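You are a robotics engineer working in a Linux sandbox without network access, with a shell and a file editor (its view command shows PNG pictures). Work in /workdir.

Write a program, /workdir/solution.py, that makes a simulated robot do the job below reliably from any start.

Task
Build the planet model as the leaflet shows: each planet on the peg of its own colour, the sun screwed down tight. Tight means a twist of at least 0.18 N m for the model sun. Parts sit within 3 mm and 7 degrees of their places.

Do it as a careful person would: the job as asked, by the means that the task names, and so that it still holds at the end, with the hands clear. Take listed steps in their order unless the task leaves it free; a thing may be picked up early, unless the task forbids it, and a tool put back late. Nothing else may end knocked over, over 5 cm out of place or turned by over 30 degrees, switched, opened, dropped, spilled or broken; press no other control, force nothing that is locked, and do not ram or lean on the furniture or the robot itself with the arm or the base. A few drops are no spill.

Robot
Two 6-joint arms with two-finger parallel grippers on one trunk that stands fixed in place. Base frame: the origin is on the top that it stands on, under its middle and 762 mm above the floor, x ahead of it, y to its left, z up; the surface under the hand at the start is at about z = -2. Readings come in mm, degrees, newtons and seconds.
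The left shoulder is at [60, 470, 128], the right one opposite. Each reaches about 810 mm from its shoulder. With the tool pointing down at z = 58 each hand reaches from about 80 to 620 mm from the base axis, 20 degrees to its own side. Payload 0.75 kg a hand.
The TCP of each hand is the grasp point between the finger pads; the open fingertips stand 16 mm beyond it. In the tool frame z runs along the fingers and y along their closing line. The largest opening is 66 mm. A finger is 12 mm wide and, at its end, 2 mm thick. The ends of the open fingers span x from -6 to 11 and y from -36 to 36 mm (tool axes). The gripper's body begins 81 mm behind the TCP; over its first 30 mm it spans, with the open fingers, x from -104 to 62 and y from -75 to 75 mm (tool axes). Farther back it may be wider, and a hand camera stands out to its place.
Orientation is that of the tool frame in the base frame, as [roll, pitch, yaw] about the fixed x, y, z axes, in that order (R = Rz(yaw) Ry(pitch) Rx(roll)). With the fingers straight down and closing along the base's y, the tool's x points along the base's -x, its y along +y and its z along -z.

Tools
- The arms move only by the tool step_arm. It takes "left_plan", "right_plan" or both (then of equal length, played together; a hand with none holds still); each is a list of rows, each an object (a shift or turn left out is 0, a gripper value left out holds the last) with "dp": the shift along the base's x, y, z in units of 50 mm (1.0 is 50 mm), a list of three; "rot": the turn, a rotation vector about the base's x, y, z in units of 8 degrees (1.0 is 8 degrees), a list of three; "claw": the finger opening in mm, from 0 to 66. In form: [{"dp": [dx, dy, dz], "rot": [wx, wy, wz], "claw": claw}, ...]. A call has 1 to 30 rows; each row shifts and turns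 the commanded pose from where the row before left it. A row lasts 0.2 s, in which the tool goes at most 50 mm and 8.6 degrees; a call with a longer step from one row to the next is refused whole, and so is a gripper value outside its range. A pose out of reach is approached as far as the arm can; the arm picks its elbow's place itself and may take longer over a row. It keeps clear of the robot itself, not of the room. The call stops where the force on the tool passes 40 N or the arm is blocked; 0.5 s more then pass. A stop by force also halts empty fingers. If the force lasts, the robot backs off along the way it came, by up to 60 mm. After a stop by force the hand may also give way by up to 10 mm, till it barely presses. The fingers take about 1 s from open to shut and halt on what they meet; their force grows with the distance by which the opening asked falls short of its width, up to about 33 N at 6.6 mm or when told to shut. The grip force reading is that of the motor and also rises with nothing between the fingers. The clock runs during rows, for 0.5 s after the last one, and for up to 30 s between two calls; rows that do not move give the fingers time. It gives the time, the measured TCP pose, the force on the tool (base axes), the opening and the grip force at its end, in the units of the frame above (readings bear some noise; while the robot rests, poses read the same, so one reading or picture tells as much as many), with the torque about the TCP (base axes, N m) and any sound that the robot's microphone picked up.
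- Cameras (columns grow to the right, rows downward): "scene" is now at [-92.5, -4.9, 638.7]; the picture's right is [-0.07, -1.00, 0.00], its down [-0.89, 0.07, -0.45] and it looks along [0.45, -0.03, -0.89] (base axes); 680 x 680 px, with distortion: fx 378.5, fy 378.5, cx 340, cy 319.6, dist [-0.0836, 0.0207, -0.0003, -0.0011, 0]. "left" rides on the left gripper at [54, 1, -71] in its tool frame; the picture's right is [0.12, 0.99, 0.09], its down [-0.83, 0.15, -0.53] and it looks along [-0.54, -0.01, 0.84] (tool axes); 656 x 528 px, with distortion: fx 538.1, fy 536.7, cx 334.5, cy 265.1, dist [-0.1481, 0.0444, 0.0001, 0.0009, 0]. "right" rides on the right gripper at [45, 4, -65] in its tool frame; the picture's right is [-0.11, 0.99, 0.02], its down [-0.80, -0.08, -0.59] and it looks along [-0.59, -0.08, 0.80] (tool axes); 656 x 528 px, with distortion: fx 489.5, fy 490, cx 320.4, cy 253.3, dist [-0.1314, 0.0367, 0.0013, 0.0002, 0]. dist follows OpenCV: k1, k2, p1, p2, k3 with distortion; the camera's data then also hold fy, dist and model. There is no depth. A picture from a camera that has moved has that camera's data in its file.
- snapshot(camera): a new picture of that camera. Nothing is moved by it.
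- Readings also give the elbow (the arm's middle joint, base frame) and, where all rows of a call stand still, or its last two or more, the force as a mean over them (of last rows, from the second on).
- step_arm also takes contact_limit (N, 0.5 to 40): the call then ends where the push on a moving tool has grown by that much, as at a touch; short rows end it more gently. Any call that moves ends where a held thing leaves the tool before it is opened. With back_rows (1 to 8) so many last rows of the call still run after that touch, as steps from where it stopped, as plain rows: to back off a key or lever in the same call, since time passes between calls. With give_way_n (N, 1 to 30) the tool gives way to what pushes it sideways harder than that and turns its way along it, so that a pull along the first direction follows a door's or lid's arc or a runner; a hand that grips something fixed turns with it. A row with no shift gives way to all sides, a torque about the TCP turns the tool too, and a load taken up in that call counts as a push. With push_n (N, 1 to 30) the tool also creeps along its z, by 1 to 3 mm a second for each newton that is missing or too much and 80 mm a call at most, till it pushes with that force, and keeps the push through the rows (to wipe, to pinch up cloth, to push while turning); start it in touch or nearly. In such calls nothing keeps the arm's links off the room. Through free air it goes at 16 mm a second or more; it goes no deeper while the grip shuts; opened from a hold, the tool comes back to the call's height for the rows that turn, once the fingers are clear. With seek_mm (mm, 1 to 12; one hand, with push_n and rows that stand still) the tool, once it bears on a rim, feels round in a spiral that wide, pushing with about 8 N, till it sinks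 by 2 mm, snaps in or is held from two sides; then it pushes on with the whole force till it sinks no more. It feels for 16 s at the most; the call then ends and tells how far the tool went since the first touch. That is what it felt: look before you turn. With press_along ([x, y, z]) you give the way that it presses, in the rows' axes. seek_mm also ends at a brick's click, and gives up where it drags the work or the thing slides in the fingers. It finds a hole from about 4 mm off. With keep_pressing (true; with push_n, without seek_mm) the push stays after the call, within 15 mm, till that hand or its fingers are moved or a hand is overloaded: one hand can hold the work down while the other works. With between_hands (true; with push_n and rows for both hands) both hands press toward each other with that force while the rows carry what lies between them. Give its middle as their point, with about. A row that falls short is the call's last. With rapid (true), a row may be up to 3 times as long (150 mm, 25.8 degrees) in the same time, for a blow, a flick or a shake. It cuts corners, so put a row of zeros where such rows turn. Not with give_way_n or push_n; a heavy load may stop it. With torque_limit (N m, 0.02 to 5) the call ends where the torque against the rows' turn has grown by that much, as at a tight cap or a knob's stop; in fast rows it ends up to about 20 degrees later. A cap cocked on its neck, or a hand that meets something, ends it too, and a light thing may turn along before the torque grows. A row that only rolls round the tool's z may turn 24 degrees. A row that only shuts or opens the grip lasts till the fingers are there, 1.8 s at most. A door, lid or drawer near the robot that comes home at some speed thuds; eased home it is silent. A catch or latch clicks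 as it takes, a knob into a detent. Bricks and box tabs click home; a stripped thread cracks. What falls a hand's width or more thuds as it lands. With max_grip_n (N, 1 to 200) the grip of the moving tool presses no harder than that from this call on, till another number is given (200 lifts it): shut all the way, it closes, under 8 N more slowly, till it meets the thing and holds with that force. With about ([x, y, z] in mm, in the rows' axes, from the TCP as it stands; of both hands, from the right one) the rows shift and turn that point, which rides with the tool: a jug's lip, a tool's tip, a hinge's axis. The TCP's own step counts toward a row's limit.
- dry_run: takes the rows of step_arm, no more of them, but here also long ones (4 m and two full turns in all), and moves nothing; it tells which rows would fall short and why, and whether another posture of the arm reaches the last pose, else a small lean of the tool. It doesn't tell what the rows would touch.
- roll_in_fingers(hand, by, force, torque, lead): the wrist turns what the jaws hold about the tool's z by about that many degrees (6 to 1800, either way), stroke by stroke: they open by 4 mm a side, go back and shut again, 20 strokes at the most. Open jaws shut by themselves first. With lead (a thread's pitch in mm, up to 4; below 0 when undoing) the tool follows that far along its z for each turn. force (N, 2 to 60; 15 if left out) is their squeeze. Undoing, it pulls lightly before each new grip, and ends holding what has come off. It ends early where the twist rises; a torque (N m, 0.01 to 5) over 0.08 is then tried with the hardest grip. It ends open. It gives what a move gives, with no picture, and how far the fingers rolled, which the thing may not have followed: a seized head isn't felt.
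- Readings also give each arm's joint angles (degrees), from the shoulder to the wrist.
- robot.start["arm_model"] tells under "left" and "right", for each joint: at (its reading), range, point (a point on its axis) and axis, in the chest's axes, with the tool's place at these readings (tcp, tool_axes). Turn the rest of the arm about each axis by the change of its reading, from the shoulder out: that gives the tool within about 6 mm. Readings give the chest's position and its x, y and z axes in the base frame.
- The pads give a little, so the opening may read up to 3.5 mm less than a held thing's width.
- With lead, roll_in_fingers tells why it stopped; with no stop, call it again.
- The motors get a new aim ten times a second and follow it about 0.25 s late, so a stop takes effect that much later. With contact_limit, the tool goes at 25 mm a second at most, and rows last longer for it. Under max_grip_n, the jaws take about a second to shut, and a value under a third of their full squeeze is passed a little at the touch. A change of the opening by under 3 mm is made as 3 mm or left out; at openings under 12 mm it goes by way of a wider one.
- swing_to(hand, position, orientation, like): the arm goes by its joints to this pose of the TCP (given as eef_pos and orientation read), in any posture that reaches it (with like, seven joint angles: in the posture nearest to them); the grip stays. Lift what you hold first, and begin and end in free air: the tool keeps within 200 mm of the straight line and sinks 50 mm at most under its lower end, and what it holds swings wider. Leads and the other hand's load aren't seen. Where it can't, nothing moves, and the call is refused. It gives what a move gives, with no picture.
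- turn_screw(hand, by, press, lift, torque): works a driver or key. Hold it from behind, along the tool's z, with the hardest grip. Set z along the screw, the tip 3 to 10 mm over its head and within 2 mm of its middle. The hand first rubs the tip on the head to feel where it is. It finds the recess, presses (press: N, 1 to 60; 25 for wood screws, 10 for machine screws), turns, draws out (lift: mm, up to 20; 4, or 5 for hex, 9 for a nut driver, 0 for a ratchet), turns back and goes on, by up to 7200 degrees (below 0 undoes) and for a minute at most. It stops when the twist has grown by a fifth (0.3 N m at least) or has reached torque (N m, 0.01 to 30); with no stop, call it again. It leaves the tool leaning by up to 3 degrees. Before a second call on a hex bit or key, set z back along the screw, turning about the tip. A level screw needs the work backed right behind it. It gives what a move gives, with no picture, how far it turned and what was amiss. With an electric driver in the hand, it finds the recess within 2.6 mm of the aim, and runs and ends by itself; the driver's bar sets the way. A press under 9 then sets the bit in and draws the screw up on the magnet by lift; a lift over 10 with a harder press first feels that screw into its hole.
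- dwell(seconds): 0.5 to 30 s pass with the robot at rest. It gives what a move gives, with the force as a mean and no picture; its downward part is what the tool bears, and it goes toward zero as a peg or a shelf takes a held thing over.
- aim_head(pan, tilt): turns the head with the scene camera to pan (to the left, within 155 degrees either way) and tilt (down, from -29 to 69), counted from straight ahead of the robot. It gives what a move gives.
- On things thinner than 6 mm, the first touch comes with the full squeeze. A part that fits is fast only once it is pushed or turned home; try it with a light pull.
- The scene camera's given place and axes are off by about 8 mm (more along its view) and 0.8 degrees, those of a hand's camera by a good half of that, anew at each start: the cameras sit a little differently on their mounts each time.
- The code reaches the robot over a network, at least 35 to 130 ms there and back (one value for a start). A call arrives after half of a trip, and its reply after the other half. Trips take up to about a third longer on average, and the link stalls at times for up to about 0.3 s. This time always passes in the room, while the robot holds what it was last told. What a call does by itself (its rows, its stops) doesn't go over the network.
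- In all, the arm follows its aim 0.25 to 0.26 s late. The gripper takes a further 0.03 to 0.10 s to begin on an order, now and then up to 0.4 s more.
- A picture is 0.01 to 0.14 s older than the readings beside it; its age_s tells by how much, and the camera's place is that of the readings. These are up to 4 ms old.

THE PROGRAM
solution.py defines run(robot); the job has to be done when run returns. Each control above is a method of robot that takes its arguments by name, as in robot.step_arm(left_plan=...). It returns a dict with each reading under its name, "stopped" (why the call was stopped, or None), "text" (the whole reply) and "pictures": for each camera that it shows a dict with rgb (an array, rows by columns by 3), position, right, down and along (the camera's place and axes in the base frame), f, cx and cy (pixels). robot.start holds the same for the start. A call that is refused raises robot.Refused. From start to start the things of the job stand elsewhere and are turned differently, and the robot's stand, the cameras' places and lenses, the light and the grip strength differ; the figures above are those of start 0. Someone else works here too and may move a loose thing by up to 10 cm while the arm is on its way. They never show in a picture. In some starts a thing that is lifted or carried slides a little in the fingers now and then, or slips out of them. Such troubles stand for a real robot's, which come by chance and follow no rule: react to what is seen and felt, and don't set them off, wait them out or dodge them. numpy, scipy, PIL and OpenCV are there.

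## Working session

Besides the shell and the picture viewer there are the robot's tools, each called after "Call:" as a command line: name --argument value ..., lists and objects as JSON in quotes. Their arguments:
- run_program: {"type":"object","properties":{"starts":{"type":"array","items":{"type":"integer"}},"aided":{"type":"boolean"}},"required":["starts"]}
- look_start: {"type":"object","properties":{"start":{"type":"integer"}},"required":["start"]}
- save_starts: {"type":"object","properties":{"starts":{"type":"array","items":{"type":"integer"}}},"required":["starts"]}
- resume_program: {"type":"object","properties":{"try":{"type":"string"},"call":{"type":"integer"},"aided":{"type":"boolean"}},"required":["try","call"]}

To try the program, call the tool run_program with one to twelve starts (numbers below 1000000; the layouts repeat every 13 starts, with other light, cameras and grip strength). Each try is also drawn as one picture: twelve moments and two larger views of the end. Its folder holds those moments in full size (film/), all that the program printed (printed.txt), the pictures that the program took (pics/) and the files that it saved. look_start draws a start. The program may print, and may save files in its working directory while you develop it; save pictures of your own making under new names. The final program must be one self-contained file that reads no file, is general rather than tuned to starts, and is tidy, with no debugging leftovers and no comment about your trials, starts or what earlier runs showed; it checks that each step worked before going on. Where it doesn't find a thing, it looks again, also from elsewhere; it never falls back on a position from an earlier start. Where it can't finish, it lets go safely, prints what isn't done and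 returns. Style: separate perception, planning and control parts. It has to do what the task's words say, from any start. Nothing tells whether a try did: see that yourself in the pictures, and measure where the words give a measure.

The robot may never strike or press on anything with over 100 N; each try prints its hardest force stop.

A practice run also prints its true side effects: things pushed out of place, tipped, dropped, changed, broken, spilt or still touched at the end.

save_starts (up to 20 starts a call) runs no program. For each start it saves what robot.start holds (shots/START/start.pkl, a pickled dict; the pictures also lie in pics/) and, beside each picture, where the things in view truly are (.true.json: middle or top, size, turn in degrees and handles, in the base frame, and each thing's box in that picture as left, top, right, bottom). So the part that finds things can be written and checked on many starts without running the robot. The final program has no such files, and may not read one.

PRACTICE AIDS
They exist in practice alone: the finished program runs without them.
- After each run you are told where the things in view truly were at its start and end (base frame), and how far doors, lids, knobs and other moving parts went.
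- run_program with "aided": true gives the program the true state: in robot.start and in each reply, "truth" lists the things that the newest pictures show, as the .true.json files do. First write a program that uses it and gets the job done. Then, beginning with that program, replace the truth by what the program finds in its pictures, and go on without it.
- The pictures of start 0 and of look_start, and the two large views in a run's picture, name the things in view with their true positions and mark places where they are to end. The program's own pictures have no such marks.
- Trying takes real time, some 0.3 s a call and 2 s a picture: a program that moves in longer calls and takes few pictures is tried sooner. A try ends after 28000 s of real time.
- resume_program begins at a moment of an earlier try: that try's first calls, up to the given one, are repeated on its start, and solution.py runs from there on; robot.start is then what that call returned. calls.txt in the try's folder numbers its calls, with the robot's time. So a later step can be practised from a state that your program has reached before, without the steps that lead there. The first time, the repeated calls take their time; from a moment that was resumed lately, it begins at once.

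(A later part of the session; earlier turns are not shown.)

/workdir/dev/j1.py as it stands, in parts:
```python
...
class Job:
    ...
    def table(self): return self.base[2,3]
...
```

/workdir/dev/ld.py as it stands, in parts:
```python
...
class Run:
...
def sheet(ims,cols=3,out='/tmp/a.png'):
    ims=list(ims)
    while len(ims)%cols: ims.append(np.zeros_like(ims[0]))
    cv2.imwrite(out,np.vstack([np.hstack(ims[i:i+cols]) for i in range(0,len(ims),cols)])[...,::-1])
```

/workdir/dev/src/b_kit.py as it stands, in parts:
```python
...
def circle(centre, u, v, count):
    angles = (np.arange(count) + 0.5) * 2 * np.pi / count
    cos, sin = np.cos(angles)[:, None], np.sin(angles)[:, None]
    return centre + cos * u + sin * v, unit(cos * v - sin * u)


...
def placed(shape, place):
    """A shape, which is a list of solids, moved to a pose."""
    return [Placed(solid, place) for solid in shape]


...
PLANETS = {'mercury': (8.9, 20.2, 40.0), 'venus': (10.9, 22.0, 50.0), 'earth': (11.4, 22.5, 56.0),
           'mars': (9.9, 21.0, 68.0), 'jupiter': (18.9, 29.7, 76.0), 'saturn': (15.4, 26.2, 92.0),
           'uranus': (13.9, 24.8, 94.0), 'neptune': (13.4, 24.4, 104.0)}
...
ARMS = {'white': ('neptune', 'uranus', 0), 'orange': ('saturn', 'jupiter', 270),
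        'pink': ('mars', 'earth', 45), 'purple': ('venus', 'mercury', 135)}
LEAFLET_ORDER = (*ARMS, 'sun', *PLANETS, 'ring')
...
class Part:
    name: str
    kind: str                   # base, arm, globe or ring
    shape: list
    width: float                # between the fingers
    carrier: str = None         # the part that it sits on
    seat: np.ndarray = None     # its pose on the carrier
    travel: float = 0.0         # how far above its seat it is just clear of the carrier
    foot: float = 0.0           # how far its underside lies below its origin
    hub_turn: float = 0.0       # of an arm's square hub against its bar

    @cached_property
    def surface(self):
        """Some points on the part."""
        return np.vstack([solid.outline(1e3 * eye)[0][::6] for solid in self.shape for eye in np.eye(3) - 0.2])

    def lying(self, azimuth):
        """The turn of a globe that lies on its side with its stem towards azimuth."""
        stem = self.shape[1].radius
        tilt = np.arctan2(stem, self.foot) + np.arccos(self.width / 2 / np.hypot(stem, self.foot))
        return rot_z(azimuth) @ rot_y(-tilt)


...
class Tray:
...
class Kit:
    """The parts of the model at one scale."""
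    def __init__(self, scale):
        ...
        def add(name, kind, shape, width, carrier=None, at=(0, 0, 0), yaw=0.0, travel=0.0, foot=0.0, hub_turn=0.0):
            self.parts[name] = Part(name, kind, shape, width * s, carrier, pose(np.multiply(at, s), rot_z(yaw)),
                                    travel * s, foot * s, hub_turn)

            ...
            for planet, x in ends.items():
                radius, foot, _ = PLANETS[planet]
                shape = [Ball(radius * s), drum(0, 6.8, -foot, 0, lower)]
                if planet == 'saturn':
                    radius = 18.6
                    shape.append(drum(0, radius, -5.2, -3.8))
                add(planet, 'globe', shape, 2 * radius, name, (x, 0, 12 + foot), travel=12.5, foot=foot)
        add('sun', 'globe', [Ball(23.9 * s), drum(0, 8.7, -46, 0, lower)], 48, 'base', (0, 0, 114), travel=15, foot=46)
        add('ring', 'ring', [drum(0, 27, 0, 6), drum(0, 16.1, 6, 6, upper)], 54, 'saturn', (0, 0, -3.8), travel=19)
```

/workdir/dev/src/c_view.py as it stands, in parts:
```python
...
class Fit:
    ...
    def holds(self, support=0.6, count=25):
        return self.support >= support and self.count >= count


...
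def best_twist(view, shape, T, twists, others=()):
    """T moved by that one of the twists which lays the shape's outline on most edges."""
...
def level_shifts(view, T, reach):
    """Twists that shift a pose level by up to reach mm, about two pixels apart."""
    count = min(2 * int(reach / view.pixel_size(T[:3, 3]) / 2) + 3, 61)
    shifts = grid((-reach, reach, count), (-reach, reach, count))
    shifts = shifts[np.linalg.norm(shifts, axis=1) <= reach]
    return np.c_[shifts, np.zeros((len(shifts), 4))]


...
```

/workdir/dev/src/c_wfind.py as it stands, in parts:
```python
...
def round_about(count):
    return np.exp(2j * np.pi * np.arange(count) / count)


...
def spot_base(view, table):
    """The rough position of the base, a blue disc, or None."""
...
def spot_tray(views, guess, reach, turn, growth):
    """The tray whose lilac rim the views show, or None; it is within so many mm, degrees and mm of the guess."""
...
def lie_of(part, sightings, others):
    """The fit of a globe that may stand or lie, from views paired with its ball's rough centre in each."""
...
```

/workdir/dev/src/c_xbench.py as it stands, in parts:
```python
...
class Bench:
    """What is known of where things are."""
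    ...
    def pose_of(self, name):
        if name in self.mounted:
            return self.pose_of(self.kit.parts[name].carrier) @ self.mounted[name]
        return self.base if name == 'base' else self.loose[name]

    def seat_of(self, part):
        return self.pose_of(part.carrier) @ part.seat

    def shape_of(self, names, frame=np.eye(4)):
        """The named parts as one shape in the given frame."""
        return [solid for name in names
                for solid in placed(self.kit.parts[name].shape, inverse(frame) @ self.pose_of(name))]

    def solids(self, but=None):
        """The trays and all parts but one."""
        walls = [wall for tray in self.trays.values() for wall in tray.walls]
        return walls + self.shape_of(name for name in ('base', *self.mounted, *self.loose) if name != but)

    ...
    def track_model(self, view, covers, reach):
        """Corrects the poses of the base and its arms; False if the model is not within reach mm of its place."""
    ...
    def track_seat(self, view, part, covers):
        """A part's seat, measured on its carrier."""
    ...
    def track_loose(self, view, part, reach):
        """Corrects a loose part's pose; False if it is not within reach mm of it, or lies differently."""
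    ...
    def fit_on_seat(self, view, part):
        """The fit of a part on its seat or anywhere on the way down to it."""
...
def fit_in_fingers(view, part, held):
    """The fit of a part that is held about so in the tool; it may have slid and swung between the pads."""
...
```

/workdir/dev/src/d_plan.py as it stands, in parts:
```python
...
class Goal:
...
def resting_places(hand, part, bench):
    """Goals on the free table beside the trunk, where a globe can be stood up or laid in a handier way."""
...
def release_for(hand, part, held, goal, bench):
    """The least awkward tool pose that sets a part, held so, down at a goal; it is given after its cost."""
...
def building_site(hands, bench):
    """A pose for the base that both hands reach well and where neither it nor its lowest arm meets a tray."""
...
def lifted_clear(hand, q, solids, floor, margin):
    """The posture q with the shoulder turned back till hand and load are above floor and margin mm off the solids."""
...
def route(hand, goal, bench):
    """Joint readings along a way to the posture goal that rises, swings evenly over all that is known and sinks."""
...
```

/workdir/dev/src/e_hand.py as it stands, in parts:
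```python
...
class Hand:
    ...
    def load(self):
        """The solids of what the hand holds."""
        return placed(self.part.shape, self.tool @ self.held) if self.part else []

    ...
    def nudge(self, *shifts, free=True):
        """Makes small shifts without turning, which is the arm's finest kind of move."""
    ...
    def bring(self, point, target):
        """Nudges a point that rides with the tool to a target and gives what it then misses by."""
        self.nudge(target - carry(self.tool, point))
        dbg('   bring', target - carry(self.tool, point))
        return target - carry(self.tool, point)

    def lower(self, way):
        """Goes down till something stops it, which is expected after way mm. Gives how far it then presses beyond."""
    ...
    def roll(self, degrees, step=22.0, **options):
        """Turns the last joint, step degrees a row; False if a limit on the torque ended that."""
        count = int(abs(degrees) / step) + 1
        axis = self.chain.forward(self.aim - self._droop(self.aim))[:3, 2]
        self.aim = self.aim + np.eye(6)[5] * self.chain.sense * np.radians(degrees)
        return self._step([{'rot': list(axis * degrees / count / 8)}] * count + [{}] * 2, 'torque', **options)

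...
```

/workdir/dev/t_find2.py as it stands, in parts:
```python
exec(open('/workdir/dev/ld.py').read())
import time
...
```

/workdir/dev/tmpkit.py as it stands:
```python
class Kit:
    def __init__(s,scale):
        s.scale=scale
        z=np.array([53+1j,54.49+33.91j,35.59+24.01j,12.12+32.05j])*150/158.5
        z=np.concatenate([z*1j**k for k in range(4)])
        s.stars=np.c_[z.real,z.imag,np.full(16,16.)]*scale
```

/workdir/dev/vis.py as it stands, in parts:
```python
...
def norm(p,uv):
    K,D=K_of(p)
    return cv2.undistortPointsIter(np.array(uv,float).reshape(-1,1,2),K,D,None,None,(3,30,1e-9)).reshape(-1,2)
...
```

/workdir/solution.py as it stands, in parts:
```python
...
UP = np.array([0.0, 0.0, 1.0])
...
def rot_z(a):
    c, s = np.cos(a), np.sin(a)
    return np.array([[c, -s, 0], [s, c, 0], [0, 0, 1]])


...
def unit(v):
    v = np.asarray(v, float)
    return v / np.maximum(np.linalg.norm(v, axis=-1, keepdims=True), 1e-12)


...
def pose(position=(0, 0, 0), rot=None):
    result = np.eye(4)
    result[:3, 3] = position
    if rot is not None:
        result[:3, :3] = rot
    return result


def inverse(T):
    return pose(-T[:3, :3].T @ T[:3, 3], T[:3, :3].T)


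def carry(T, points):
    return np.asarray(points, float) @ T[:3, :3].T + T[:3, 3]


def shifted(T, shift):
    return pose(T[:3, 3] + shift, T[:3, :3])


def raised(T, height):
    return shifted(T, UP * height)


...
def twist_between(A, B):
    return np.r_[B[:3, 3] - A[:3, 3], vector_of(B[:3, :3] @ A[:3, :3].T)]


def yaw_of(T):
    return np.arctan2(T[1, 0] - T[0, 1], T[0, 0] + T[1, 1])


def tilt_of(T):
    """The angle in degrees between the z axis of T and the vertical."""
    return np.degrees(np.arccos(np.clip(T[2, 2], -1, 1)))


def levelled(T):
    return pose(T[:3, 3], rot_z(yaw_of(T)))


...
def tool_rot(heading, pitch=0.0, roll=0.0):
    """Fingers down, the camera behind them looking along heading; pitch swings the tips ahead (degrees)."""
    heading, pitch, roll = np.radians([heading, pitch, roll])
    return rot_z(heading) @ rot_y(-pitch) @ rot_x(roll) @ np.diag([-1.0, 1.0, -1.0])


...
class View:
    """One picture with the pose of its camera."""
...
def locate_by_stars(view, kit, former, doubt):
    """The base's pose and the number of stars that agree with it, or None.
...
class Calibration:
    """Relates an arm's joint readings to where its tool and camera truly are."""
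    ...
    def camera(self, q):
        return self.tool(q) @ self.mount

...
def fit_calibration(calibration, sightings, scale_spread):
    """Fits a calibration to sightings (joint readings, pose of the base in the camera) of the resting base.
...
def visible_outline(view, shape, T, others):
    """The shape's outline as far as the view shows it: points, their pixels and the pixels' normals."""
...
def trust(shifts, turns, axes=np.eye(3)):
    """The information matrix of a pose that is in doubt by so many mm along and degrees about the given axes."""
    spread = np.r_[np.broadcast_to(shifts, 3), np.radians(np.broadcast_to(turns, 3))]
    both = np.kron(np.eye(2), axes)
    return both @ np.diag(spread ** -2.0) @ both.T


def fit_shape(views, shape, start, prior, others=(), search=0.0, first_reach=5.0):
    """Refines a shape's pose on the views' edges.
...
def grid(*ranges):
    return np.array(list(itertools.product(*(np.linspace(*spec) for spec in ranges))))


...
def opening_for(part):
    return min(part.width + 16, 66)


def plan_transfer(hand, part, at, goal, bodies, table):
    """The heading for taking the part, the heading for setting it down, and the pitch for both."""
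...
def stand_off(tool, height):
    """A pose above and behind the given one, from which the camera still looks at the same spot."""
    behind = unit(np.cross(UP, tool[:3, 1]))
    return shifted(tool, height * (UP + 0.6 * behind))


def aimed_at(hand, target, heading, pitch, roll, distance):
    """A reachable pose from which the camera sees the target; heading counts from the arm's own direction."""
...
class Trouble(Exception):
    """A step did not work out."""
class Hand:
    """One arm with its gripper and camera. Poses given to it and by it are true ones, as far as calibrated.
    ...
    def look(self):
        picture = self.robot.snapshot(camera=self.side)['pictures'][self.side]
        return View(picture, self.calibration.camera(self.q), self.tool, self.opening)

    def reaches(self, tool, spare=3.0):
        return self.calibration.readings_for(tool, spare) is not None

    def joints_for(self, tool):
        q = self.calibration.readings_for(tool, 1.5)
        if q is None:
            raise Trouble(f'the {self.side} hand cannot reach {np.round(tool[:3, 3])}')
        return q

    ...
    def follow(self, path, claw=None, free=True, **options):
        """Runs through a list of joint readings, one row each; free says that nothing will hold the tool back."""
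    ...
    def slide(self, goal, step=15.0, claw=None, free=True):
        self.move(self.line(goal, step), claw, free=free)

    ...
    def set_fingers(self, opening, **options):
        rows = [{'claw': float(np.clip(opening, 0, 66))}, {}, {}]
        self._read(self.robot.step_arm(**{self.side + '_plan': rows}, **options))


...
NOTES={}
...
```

```bash
cd /workdir; python - <<'E'
p='dev/src/c_xbench.py'; s=open(p).read()
s=s.replace('''        return walls + self.shape_of(name for name in ('base', *self.mounted, *self.loose) if name != but)''','''        names = () if self.base is None else ('base', *self.mounted, *self.loose)
        return walls + self.shape_of(name for name in names if name != but)''')
open(p,'w').write(s)
E
cat > dev/src/f_job.py <<'E'

class Crew:
    """The two hands; only one of them at a time leaves its own side of the bench."""

    def __init__(self, robot, bench):
        self.robot, self.bench = robot, bench
        self.hands = self.left, self.right = Hand(robot, 'left'), Hand(robot, 'right')
        self.out = list(self.hands)

    def park(self, but=None):
        for hand in [hand for hand in self.out if hand is not but]:
            tool = pose([280, 0.96 * hand.chain.shoulder[1], 230], tool_rot(0))
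            hand.follow(route(hand, hand.joints_for(tool), self.bench))
            self.out.remove(hand)

    def go(self, hand, q, claw=None):
        self.park(but=hand)
        self.out = [hand]
        hand.follow(route(hand, q, self.bench), claw)

    def view_of(self, hand, target, heading=0, pitch=-12, roll=0, distance=320):
        """A hand's picture of the target, or None if it can't get there."""
        tool = aimed_at(hand, target, heading, pitch, roll, distance)
        if tool is None:
            return None
        q = lifted_clear(hand, hand.joints_for(tool), self.bench.solids(), self.bench.table + 100, 25)
        self.go(hand, q, None if hand.part else 66)
        return hand.look()

    def overviews(self):
        """Pictures from the head, turned further and further round, with both hands out of the way."""
        self.park()
        yield View(self.robot.snapshot(camera='scene')['pictures']['scene'])
        for pan, tilt in ((0, 55), (-25, 60), (25, 60)):
            self.robot.aim_head(pan=pan, tilt=tilt)
            yield View(self.robot.snapshot(camera='scene')['pictures']['scene'])


class Scout:
    """Moves the cameras to find things."""

    # Heading, pitch, roll and distance of the views that calibrate a hand.
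    STAR_VIEWS = ((0, 5, 0, 300), (-65, 0, 0, 240), (-30, -15, 0, 230), (0, 0, 20, 250),
                  (65, 0, 0, 240), (30, -15, 0, 230), (0, 0, -20, 250), (0, 20, 0, 300))

    def __init__(self, crew):
        self.crew, self.bench = crew, crew.bench

    def get_bearings(self):
        """Finds the base and the trays roughly."""
        guesses = {'left': Tray(pose([320, 200, 0]), 242, 19), 'right': Tray(pose([320, -360, 0]), 234, 12)}
        for view in self.crew.overviews():
            trays = {side: spot_tray([view], guess, 140, 36, 21) for side, guess in guesses.items()}
            base = spot_base(view, self.bench.table)
            if base is not None and all(trays.values()):
                self.bench.base, self.bench.trays = pose(base, rot_z(-np.pi / 2)), trays
                return
        raise Trouble('the base and the two trays are not all in sight')

    def _glance_at_base(self):
        for view in self.crew.overviews():
            base = spot_base(view, self.bench.table)
            if base is not None:
                self.bench.base = pose(base, self.bench.base[:3, :3])
                return
        raise Trouble('the base is not in sight')

    def calibrate(self, hand, scale_spread):
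        """Calibrates a hand on the base's stars and gives the views that it took."""
        bench, sightings, views, blind = self.bench, [], [], 0
        for manner in self.STAR_VIEWS * 4:
            view = self.crew.view_of(hand, bench.base[:3, 3] + 10 * UP, *manner)
            found = view and locate_by_stars(view, bench.kit, bench.base, (50, 1))
            blind = 0 if found else blind + 1
            if not found:
                if blind % 3 == 0:
                    self._glance_at_base()
                continue
            if np.linalg.norm((found[0] - bench.base)[:2, 3]) > 30:
                sightings, views = [], []
            bench.base = levelled(found[0])
            sightings.append((hand.q, inverse(view.camera) @ found[0]))
            views.append(view)
            if len(sightings) < len(self.STAR_VIEWS):
                continue
            calibration, base, factor, misses = fit_calibration(hand.calibration, sightings, scale_spread)
            dbg('calib', hand.side, misses, show(base), factor * bench.kit.scale, np.degrees(calibration.values[:10]))
            if misses.max() < 1.1:
                hand.calibration, bench.base, bench.kit = calibration, base, Kit(factor * bench.kit.scale)
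                for view, (q, _) in zip(views, sightings):
                    view.camera = calibration.camera(q)
                return views
            worst = 0 if misses.argmax() < 3 else misses.argmax()
            del sightings[worst], views[worst]
        raise Trouble(f'the {hand.side} hand could not be calibrated')

    def measure_tray(self, side, views):
        guess = self.bench.trays[side]
        guess.place[2, 3] = self.bench.table
        self.bench.trays[side] = spot_tray(views, guess, 45, 4, 6) or guess
        dbg('tray', side, show(self.bench.trays[side].place), self.bench.trays[side].length, 'was', show(guess.place))

    def find_model(self, first):
        """Finds the model anew, with the given hand if it can."""
        other, = (hand for hand in self.crew.hands if hand is not first)
        for hand in (first, first, other):
            for heading in (0, 50, -50):
                view = self.crew.view_of(hand, self.bench.base[:3, 3], heading, -12, 0, 300)
                if view and self.bench.find_model(view, hand.load):
                    return
            self._glance_at_base()
        raise Trouble('the model cannot be made out')

    def _spot(self, view, kind, decoys=()):
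        parts = [part for part in self.bench.kit.parts.values()
                 if part.kind == kind and part.name not in self.bench.mounted]
        found = SPOTTERS[kind](view, parts, self.bench.table, self.bench.solids() + list(decoys))
        for name, fit in found.items():
            note('spot ' + name, view, self.bench.kit.parts[name].shape, fit, pose())
        return found

    def survey(self, hand, kinds):
        """Finds the parts of these kinds in the tray on a hand's side."""
        tray, views = self.bench.trays[hand.side].place, []
        away = tray[:3, 3] - hand.chain.shoulder
        heading = np.degrees(yaw_of(tray) - np.arctan2(away[1], away[0]))
        wanted = {part.name for part in self.bench.kit.parts.values() if part.kind in kinds}
        for offset in ((20, 30, 15), (20, -30, 15), (-40, 0, 15), (70, 0, 15)):
            view = self.crew.view_of(hand, carry(tray, offset), heading)
            if view is None:
                continue
            views.append(view)
            for kind in {self.bench.kit.parts[name].kind for name in wanted - self.bench.loose.keys()}:
                for name, fit in self._spot(view, kind).items():
                    self.bench.loose.setdefault(name, fit.pose)
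            if len(views) > 1 and wanted <= self.bench.loose.keys():
                break
        self.measure_tray(hand.side, views)

    def search(self, part, near):
        """Looks for a part, first near a place and then further and further from it."""
        near = np.array([min(near[0], 430), near[1], self.bench.table + 15])
        spots = sorted(grid((30, 430, 4), (-500, 340, 8), (near[2], near[2], 1)),
                       key=lambda spot: np.linalg.norm(spot - near))
        decoys = []
        for spot, heading in zip([near] * 3 + spots, itertools.cycle((0, 55, -55))):
            hand = self.crew.left if spot[1] > (80 if part.kind == 'globe' else -100) else self.crew.right
            view = self.crew.view_of(hand, spot, heading)
            found = self._spot(view, part.kind, decoys) if view else {}
            fit = found.pop(part.name, None)
            self.bench.loose.update({name: other.pose for name, other in found.items() if other.support > 0.55})
            if fit and part.kind == 'globe':
                decoys += placed(part.shape[:1], fit.pose)
                fit = self._examine(hand, part, fit.pose[:3, 3])
            if fit:
                self.bench.loose[part.name] = fit.pose
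                return
        raise Trouble(f'the {part.name} is nowhere to be seen')

    def _examine(self, hand, part, centre):
        """The fit of a globe from near views, or None if there is no such globe."""
        sightings = []
        for heading, pitch in ((-60, -5), (60, -5), (0, -25), (0, 15)):
            view = self.crew.view_of(hand, centre, heading, pitch, 0, 200)
            fit = view and self._spot(view, 'globe').get(part.name)
            if fit and np.linalg.norm(fit.pose[:3, 3] - centre) < 40:
                sightings.append((view, fit.pose[:3, 3]))
            if len(sightings) == 2:
                break
        if not sightings:
            return None
        fit = lie_of(part, sightings, self.bench.solids())
        note('lie ' + part.name, sightings[-1][0], part.shape, fit, pose(), tilt_of(fit.pose))
        return fit if fit.holds(0.5) else None

    def strays(self):
        """The mounted planets and ring that are not seen on their seats."""
        bench, hand = self.bench, self.crew.right
        self.find_model(hand)
        fits = {name: [] for name in bench.mounted if bench.kit.parts[name].carrier != 'base'}
        for heading in (-55, 55):
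            view = self.crew.view_of(hand, bench.base[:3, 3] + 60 * UP, heading, -5, 0, 290)
            if view and bench.track_model(view, [], 10):
                for name in fits:
                    fits[name].append(bench.fit_on_seat(view, bench.kit.parts[name]))
        return [name for name, seen in fits.items()
                if any(fit.count > 60 for fit in seen) and not any(fit.holds(0.4) for fit in seen)]


class Fitter:
    """Takes parts and puts them in their places."""

    # Where round the measured place one try after the other aims, in mm along and across the line of sight.
    AIMS = ((0, 0), (0, 0), (1.3, 0), (-1.3, 0), (0, 1.3), (0, -1.3))
    STROKE = 160.0          # how far the last joint turns to either side, in degrees
    TIGHT = 0.3             # N m; the leaflet asks for 0.18 at least

    def __init__(self, crew, scout):
        self.crew, self.scout, self.bench = crew, scout, crew.bench

    def _close_on(self, hand, part, grip):
        """Comes down to a grip from above and shuts the fingers on the part."""
        pads = np.array([3.0, 0, 10])
        target, slant = carry(grip, pads), hand.slant(hand.tool[:3, 3] - grip[:3, 3])
        hand.slide(shifted(grip, 10 * UP + 12 * slant))
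        for above in (10 * UP + 4 * slant, 10 * UP, 2.5 * UP, 0):
            hand.bring(pads, target + above)
        self._shut(hand, part)

    @staticmethod
    def _shut(hand, part):
        hand.set_fingers(0)
        dbg('gripped', hand.opening, part.width)
        if not part.width - 4.5 < hand.opening < part.width + 2:
            hand.set_fingers(opening_for(part))
            raise Trouble(f'the fingers did not get hold of the {part.name}')

    def _let_go(self, hand, pressing, rise):
        """Eases off, opens the fingers and rises clear of the part."""
        part = hand.part
        self.bench.loose[part.name] = hand.tool @ hand.held
        hand.nudge(max(pressing - 1, 0) * UP, free=False)
        hand.part = None
        hand.set_fingers(part.width + 9)
        hand.slide(raised(hand.tool, rise), 10)

    def move_base(self):
        """Sets the base down where both hands can work on it."""
        bench, hand, part = self.bench, self.crew.right, self.bench.kit.parts['base']
        site = building_site(self.crew.hands, bench)
        transfer = plan_transfer(hand, part, [Goal(site, True)], bench)
        dbg('site', show(site), transfer.cost)
        if transfer.hand is None:
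            raise Trouble('the base is out of reach')
        held = inverse(transfer.grip) @ bench.base
        self.crew.go(hand, hand.joints_for(stand_off(hand, raised(transfer.grip, 35), 30)), 30)
        if not bench.track_model(hand.look(), [], 7):
            raise Trouble('the base is not where it was')
        hand.slide(raised(bench.base @ inverse(held), 45))
        self._close_on(hand, part, bench.base @ inverse(held))
        hand.slide(raised(hand.tool, 20), 5, free=False)
        hand.slide(raised(transfer.release, 20), 12, free=False)
        hand.slide(transfer.release, 5, free=False)
        bench.base = site
        hand.set_fingers(30)
        hand.slide(raised(transfer.release, 60))
        self.scout.find_model(hand)
        miss = twist_between(site, bench.base)
        if np.linalg.norm(miss[:2]) > 12 or abs(miss[5]) > 0.2 or tilt_of(bench.base) > 2.5:
            raise Trouble('the base did not come to rest where it should')

    def _goals(self, hand, part):
        goals = [Goal(self.bench.seat_of(part), True)]
        return goals + resting_places(hand, part, self.bench) if part.kind == 'globe' else goals

    def take(self, part):
        """Picks up a loose part and gives the hand that holds it."""
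        bench = self.bench
        transfer = min((plan_transfer(hand, part, self._goals(hand, part), bench) for hand in self.crew.hands),
                       key=lambda transfer: transfer.cost)
        if transfer.cost > 90:
            raise Trouble(f'there is no way to get at the {part.name}')
        hand, held = transfer.hand, inverse(transfer.grip) @ bench.loose[part.name]
        dbg('plan', hand.side, round(transfer.cost, 1), transfer.goal.penalty, manner(transfer.grip), manner(transfer.release))
        for height, reach in ((85, 18), (30 + part.foot / 2, 5)):
            above = stand_off(hand, bench.loose[part.name] @ inverse(held), height)
            if reach > 10:
                self.crew.go(hand, hand.joints_for(above), opening_for(part))
            else:
                hand.slide(above)
            if not bench.track_loose(hand.look(), part, reach):
                raise Trouble(f'the {part.name} is not as it was')
        self._close_on(hand, part, bench.loose[part.name] @ inverse(held))
        at = bench.loose.pop(part.name)
        hand.part, hand.held = part, inverse(hand.tool) @ at
        off_seat = (inverse(bench.seat_of(part)) @ at)[:3, 3]
        threaded = np.linalg.norm(off_seat[:2]) < 6
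        hand.slide(raised(hand.tool, max(30, threaded * (part.travel - off_seat[2] + 8))), 8, free=not threaded)
        self._check_grip(hand, hand.look())
        return hand

    @staticmethod
    def _check_grip(hand, view):
        fit = fit_in_fingers(view, hand.part, hand.held)
        if not fit.holds(0.4):
            raise Trouble(f'the {hand.part.name} cannot be made out between the fingers')
        hand.held = inverse(hand.tool) @ fit.pose

    def deliver(self, hand):
        """Mounts what a hand holds, or sets it down for a better grip."""
        part = hand.part
        options = [(*release_for(hand, part, hand.held, goal, self.bench), goal) for goal in self._goals(hand, part)]
        cost, release, goal = min(options, key=lambda option: option[0])
        dbg('deliver', round(cost, 1), goal.penalty, manner(release))
        if not np.isfinite(cost):
            raise Trouble(f'the {part.name} cannot be brought to its place as it is held')
        if not goal.final:
            return self._set_down(hand, release)
        pressing = self._thread(hand, release)
        self._let_go(hand, pressing, part.travel + 10)
        hand.slide(stand_off(hand, hand.tool, 25))
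        self._check_seat(hand, part)

    def lay_aside(self, hand):
        """Sets what a hand holds down on the free table."""
        options = [release_for(hand, hand.part, hand.held, goal, self.bench)
                   for goal in resting_places(hand, hand.part, self.bench)]
        self._set_down(hand, min(options, key=lambda option: option[0])[1])

    def _set_down(self, hand, release):
        self.crew.go(hand, hand.joints_for(raised(release, 30)))
        hand.slide(raised(release, 14), 8)
        self._let_go(hand, hand.lower(20), 45)

    def _sight(self, hand, reach):
        """Measures the held part and its seat in one picture, and gives the seat."""
        view = hand.look()
        self._check_grip(hand, view)
        seat = self.bench.track_seat(view, hand.part, hand.load) if self.bench.track_model(view, hand.load, reach) else None
        if seat is None:
            raise Trouble(f'the seat of the {hand.part.name} is not where it was')
        return seat

    def _thread(self, hand, release):
        """Slides the held part onto its carrier as far as it goes, and gives how far the hand presses beyond."""
        part = hand.part
        sight = unit(release[:3, 0] * [1, 1, 0])

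        def mouth():
            return carry(hand.held, -part.foot * UP)

        def hover():
            return carry(seat, (part.travel - part.foot) * UP) + along * sight + across * np.cross(UP, sight)

        def height():
            return carry(inverse(seat) @ hand.tool, mouth())[2] + part.foot

        self.crew.go(hand, hand.joints_for(stand_off(hand, raised(release, part.travel), 30)))
        seat = self._sight(hand, 8)
        for along, across in self.AIMS:
            spin = 0 if part.kind == 'arm' else yaw_of(inverse(seat) @ release @ hand.held)
            slant = hand.slant(seat[:3, 3] - self.bench.base[:3, 3] + 10 * sight)
            hand.slide(shifted(seat @ pose(part.travel * UP, rot_z(spin)) @ inverse(hand.held), 14 * slant), 8)
            hand.bring(mouth(), hover() + 6 * slant)
            seat = self._sight(hand, 3)
            hand.bring(mouth(), hover() + 2.5 * slant)
            if np.linalg.norm(hand.bring(mouth(), hover())[:2]) > 0.7:
                hand.bring(mouth(), hover())
            pressing = hand.lower(height() - part.thread)
            dbg('lowered', carry(inverse(seat) @ hand.tool, mouth()) + part.foot * UP, pressing)
            if pressing and height() < part.travel - 5.5:
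                for _ in range(2):
                    if height() > part.thread + 1.8:
                        ring = 2.2 * np.r_[0, round_about(6), 1, 0]
                        hand.nudge(*np.diff(np.c_[ring.real, ring.imag, 0 * ring.real], axis=0), free=False)
                        pressing = hand.lower(height() - part.thread)
                        dbg('wiggled', carry(inverse(seat) @ hand.tool, mouth()) + part.foot * UP, pressing)
                return pressing
            hand.nudge((pressing + part.travel - height() + 8) * UP)
        raise Trouble(f'the {part.name} does not go on')

    def _check_seat(self, hand, part):
        """Books a part as mounted if it is seen to sit on its seat."""
        bench, view = self.bench, hand.look()
        if not bench.track_model(view, [], 6):
            raise Trouble('the model is not where it was')
        fit = bench.fit_on_seat(view, part)
        off_seat = inverse(bench.seat_of(part)) @ fit.pose
        dbg('RESULT', part.name, show(off_seat), truth(part.name), truth('base'))
        if not fit.holds(0.45) or np.linalg.norm(off_seat[:2, 3]) > 3 + part.thread:
            raise Trouble(f'the {part.name} did not stay on')
        bench.loose[part.name] = fit.pose
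        if part.thread:
            self._screw(hand, part)
        elif off_seat[2, 3] > 2.4 or tilt_of(off_seat) > 6:
            return
        del bench.loose[part.name]
        bench.mounted[part.name] = part.seat @ pose(rot=rot_z(yaw_of(off_seat)))

    def _screw(self, hand, part):
        """Screws the sun, which stands on its stud, down tight."""
        bench, name = self.bench, part.name
        middle = np.array([0.0, 0.0, -2.0])

        def grip():
            away = bench.loose[name][:3, 3] - hand.chain.shoulder
            rot = tool_rot(np.degrees(np.arctan2(away[1], away[0])) + self.STROKE)
            return pose(bench.loose[name][:3, 3] - rot @ middle, rot)

        def sight_ball():
            view, at = hand.look(), bench.loose[name]
            start = best_twist(view, part.shape[:1], at, level_shifts(view, at, 8))
            fit = fit_shape(view, part.shape[:1], start, trust(4, 1), first_reach=12.0)
            note('ball', view, part.shape[:1], fit, at, fit.pose[:3, 3] - bench.seat_of(part)[:3, 3], truth('sun'), truth('base'))
            if not fit.holds():
                raise Trouble('the sun has left its stud')
            bench.loose[name] = fit.pose

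        self.crew.go(hand, hand.joints_for(raised(grip(), 45)), 66)
        sight_ball()
        self._close_on(hand, part, grip())
        for _ in range(12):
            hand.nudge(-3 * UP, free=False)
            dbg('before', hand.roll_angle, hand.twist, force(hand), show(hand.tool))
            done = not hand.roll(self.STROKE - hand.roll_angle, torque_limit=0.12)
            dbg('after', hand.roll_angle, hand.twist, force(hand), show(hand.tool))
            if done:
                for _ in range(12):
                    hand.roll(3)
                    dbg('tighten', hand.roll_angle, hand.twist, force(hand), show(hand.tool))
                    if hand.twist > self.TIGHT:
                        break
            hand.set_fingers(66)
            dbg('opened', hand.roll_angle, hand.twist, force(hand), show(hand.tool))
            if done:
                sight_ball()
                hand.slide(raised(hand.tool, 55))
                self.scout.find_model(hand)
                return
            hand.roll(-self.STROKE - hand.roll_angle)
            sight_ball()
            hand.slide(grip())
            hand.bring(middle, bench.loose[name][:3, 3])
            self._shut(hand, part)
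        raise Trouble('the sun does not come tight')


class Job:
    """Goes through the leaflet's steps and deals with what goes wrong."""

    TRIES = 6

    def __init__(self, robot):
        self.bench = Bench()
        self.crew = Crew(robot, self.bench)
        self.scout = Scout(self.crew)
        self.fitter = Fitter(self.crew, self.scout)
        self.last_seen = {}

    def prepare(self):
        """Calibrates both hands into one frame, brings the base near and finds the parts."""
        bench, crew, scout = self.bench, self.crew, self.scout
        scout.get_bearings()
        views = scout.calibrate(crew.right, 0.03)
        bench.table = bench.base[2, 3]
        scout.measure_tray('left', views)
        for tries_left in reversed(range(4)):
            try:
                self.fitter.move_base()
                break
            except Trouble as trouble:
                if not tries_left:
                    raise
                self._recover(trouble)
        scout.survey(crew.right, ['globe'])
        scout.find_model(crew.right)
        by_right = levelled(bench.base)
        scout.calibrate(crew.left, 0.004)
        if np.linalg.norm((by_right - bench.base)[:3, 3]) > 20:
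            by_left = bench.base
            scout.find_model(crew.right)
            by_right, bench.base = levelled(bench.base), by_left
        by_right[2, 3] = bench.table
        crew.left.calibration.frame, bench.base = by_right @ inverse(bench.base), by_right
        scout.survey(crew.left, ['arm', 'ring'])

    def _holder(self):
        return next((hand for hand in self.crew.hands if hand.part), None)

    def _lose(self, name):
        """Forgets where a part is, so that it will be searched for."""
        self.last_seen[name] = self.bench.pose_of(name)[:3, 3]
        self.bench.loose.pop(name, None)
        self.bench.mounted.pop(name, None)

    def _recover(self, trouble):
        """Draws the working hand back, sees whether it still holds its part, and finds the model again."""
        print(f'Trying again: {trouble}.')
        dbg('TROUBLE', trouble)
        for hand in self.crew.out:
            if hand.part:
                hand.set_fingers(0)
                if hand.opening < hand.part.width / 2:
                    self.last_seen[hand.part.name], hand.part = hand.tool[:3, 3], None
            if not hand.part:
                hand.set_fingers(hand.opening + 8)
            rises = [raised(hand.tool, height) for height in np.linspace(self.bench.table + 180 - hand.tool[2, 3], 0, 6)]
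            top = next((T for T in rises if hand.reaches(T) and T[2, 3] > hand.tool[2, 3]), None)
            if top is not None:
                hand.slide(top, free=False)
        self.scout.find_model(next(iter(self.crew.out), self.crew.right))

    def mount(self, name):
        """Mounts one part; gives up after some tries and then leaves the hands empty."""
        bench, part = self.bench, self.bench.kit.parts[name]
        tray = bench.trays['right' if part.kind == 'globe' else 'left']
        for tries in range(self.TRIES):
            try:
                if self._holder() and tries % 3 == 0:
                    self.fitter.lay_aside(self._holder())
                if not self._holder() and name not in bench.loose:
                    self.scout.search(part, self.last_seen.get(name, tray.place[:3, 3]))
                self.fitter.deliver(self._holder() or self.fitter.take(part))
            except Trouble as trouble:
                if name in bench.loose:
                    self._lose(name)
                self._recover(trouble)
            if name in bench.mounted:
                return
        if self._holder():
            self.fitter.lay_aside(self._holder())

    def build(self):
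        for _ in range(3):
            for name in self.to_do():
                if self.bench.kit.parts[name].carrier in ('base', *self.bench.mounted):
                    self.mount(name)
                if self.bench.kit.parts[name].carrier == 'base' and name not in self.bench.mounted:
                    return
            strays = self.scout.strays()
            for name in reversed(list(self.bench.mounted)):
                if {name, self.bench.kit.parts[name].carrier} & set(strays):
                    self._lose(name)
            if not self.to_do():
                return

    def to_do(self):
        return [name for name in LEAFLET_ORDER if name not in self.bench.mounted]

    def finish(self):
        if self._holder():
            self.fitter.lay_aside(self._holder())
        self.crew.park()


def run(robot):
    job = Job(robot)
    try:
        job.prepare()
        job.build()
    except Trouble as trouble:
        print(f'Giving up: {trouble}.')
    try:
        job.finish()
    except Trouble as trouble:
        print(f'The hands are not clear: {trouble}.')
    print(f'Not done: {", ".join(job.to_do())}.' if job.to_do() else 'The planet model is built.')
E
python - <<'E'
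p='/workdir/dev/src/b_kit.py'; s=open(p).read()
s=s.replace('''    hub_turn: float = 0.0       # of an arm's square hub against its bar
''','''    hub_turn: float = 0.0       # of an arm's square hub against its bar
    thread: float = 0.0         # how much of the way down it has to be screwed
''')
s=s.replace('''        add('ring', 'ring',''','''        self.parts['sun'].thread = 7.2 * s
        add('ring', 'ring',''')
open(p,'w').write(s)
E
cat > dev/harness.py <<'E'

# ---- development harness ----
import pickle as _pk, traceback as _tb, time as _time, glob as _glob
np.set_printoptions(precision=2,suppress=True,linewidth=220)
_LOG=[]; _DBG=open('dbg.txt','w'); _TRUTH={}; _T0=_time.time(); NOTES={'fits':[],'states':[]}; _LAST={}
TRUE={'base':'star base','sun':'model sun','ring':'planet ring',**{n:n+' orbit arm' for n in ARMS},**{n:'planet '+n for n in PLANETS}}
def dbg(*a):
    print(f'[{len(_LOG)}]',*[round(float(x),2) if isinstance(x,(float,np.floating)) else x for x in a],file=_DBG); _DBG.flush()
def show(T): return f'{np.round(T[:3,3],1)} yaw {np.degrees(yaw_of(T)):.1f} tilt {np.round(np.degrees(T[:2,2]),1)}'
def manner(T): return f'h{np.degrees(np.arctan2(-T[0,1],T[1,1])):.0f}p{np.degrees(np.arctan2(-T[2,0],-T[2,2])):.0f}'
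def force(h): return _LAST['r'][h.side+'_force']
def truth(n):
    t=_TRUTH.get(TRUE[n]); return t and f"<{n} {[int(x) for x in t['centre']]} y{t['yaw']:.0f} t{t['tilt']}>"
def note(what,view,shape,fit,start,*more):
    NOTES['fits'].append((view.index,what,visible_outline(view,shape,fit.pose)[1].astype(np.float32)))
    dbg('  fit',what,np.round(twist_between(start,fit.pose)*[1,1,1,57,57,57],1),round(fit.support,2),fit.count,*more)
class _Robot:
    def __init__(s,r):
        s._r=r; s.start=dict(r.start); s.Refused=r.Refused; _LAST['r']=r.start; _TRUTH.update({t['name']:t for t in r.start.get('truth',[])})
    def __getattr__(s,n):
        f=getattr(s._r,n)
        def g(**k):
            r=f(**k); c=dict(r); _TRUTH.update({t['name']:t for t in r.get('truth',[])})
            if 'left_force' in r: _LAST['r']=r
            c['pictures']={h:{a:(b if a!='rgb' else cv2.imencode('.png',b,[cv2.IMWRITE_PNG_COMPRESSION,1])[1].tobytes()) for a,b in p.items()} for h,p in r.get('pictures',{}).items()}
            _LOG.append(dict(call=n,args=k,reply=c))
            extra=[l for l in r['text'].split('\n') if not l.startswith(('left_','right_','t:','chest','head pan','taken','left joints allow','right joints allow'))]
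            if extra: dbg('  ROBOT',n,extra)
            return r
        return g
_vi=View.__init__
def _vinit(s,picture,camera=None,tool=None,opening=None):
    _vi(s,picture,camera,tool,opening)
    if _LOG and _LOG[-1]['call']=='snapshot': _LOG[-1]['view']=(camera,tool,opening); s.index=len(_LOG)
View.__init__=_vinit
def _state(j):
    b=j.bench
    return _pk.loads(_pk.dumps(dict(call=len(_LOG),t=_LAST['r']['t'],key=[_LAST['r'][h.side+'_eef_pos'] for h in j.crew.hands],scale=b.kit.scale,table=b.table,base=b.base,loose=b.loose,mounted=b.mounted,
        trays={k:(t.place,t.length,t.height) for k,t in b.trays.items()},out=[h.side for h in j.crew.out],last=j.last_seen,model=j.crew.robot.start['arm_model'],
        hands=[(h.calibration.values,h.calibration.stated_mount,h.calibration.frame,h.aim) for h in j.crew.hands])))
def _restore(j,S):
    b=j.bench; b.kit=Kit(S['scale']); b.table=S['table']; b.base=S['base']; b.loose=dict(S['loose']); b.mounted=dict(S['mounted']); b.trays={k:Tray(*v) for k,v in S['trays'].items()}
    j.crew.out=[h for h in j.crew.hands if h.side in S['out']]; j.last_seen=S['last']
    for h,(v,m,f,a) in zip(j.crew.hands,S['hands']): h.calibration=Calibration(h.chain,m,v); h.calibration.frame=f; h.aim=a
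_mount=Job.mount
class _Stop(Exception): pass
def _m(j,name):
    NOTES['states'].append(_state(j)); _pk.dump(NOTES['states'],open('states.pkl','wb'))
    dbg('=====',name,'t',_LAST['r']['t'],'real',round(_time.time()-_T0),'cpu',round(_time.process_time()))
    if name==globals().get('STOP_AT'): raise _Stop()
    _mount(j,name)
Job.mount=_m
_run=run
def run(robot):
    R=_Robot(robot)
    try:
        if robot.start['t']>5:
            key=np.array([robot.start[s+'_eef_pos'] for s in ('left','right')])
            S=min((S for f in _glob.glob('/workdir/runs/*/states.pkl') for S in _pk.load(open(f,'rb'))),key=lambda S:np.abs(key-S['key']).sum())
            dbg('resumed',S['call'],S['t'],robot.start['t'],np.abs(key-S['key']).sum()); R.start.setdefault('arm_model',S['model'])
            Job.prepare=lambda j:_restore(j,S)
        _run(R)
    except _Stop: pass
    except Exception: print(_tb.format_exc()[-700:]); dbg(_tb.format_exc())
    finally:
        dbg('END',_LAST['r']['t'],'real',round(_time.time()-_T0),'cpu',round(_time.process_time()))
        _pk.dump(dict(log=_LOG,notes=NOTES,start={k:v for k,v in robot.start.items()}),open('log.pkl','wb'))
E
cat > dev/mk.sh <<'E'
#!/bin/bash
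cd /workdir; cat dev/src/*.py dev/harness.py "$@" > solution.py; python -m py_compile solution.py; python -m pyflakes solution.py 2>/dev/null
E
cat > dev/fits.py <<'E'
exec(open('/workdir/dev/ld.py').read())
import sys
r=Run(sys.argv[1]); ims=[]; size=520
for a in sys.argv[2:]:
    i=int(a.rstrip('cr')); v=r.view(i); pts=[f[2] for f in r.notes['fits'] if f[0]==i and not a.endswith('r')]
    c=np.array([328,264.]); h=328
    if 'c' in a and pts: P=pts[0]; c=(P.min(0)+P.max(0))/2; h=(P.max(0)-P.min(0)).max()/2+60
    k=size/(2*h); M=np.array([[k,0,size/2-k*c[0]],[0,k,size*0.41-k*c[1]]]); im=cv2.warpAffine(v.rgb,M,(size,int(size*0.82)))
    for P,col in zip(pts,[(0,255,0),(0,255,255),(255,0,0)]*30):
        for p in P@M[:,:2].T+M[:,2]: cv2.circle(im,tuple(np.round(p*16).astype(int)),7,col,-1,cv2.LINE_AA,4)
    im=np.ascontiguousarray(im[::-1,::-1]) if v.tool is not None else im
    cv2.putText(im,a,(3,14),0,0.45,(255,255,0),1,cv2.LINE_AA); ims.append(im)
sheet(ims,min(3,len(ims)))
E
cat > dev/d.sh <<'E'
#!/bin/bash
sed -e "s/  */ /g; s/\[ /[/g; s/ \]/]/g; s/\. / /g; s/\.\]/]/g; s/-0 /0 /g; s/-0\]/0]/g; s/, / /g" /workdir/runs/$1/dbg.txt
E
chmod +x dev/*.sh; dev/mk.sh; wc -l solution.py
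```

```text
2124 solution.py
```

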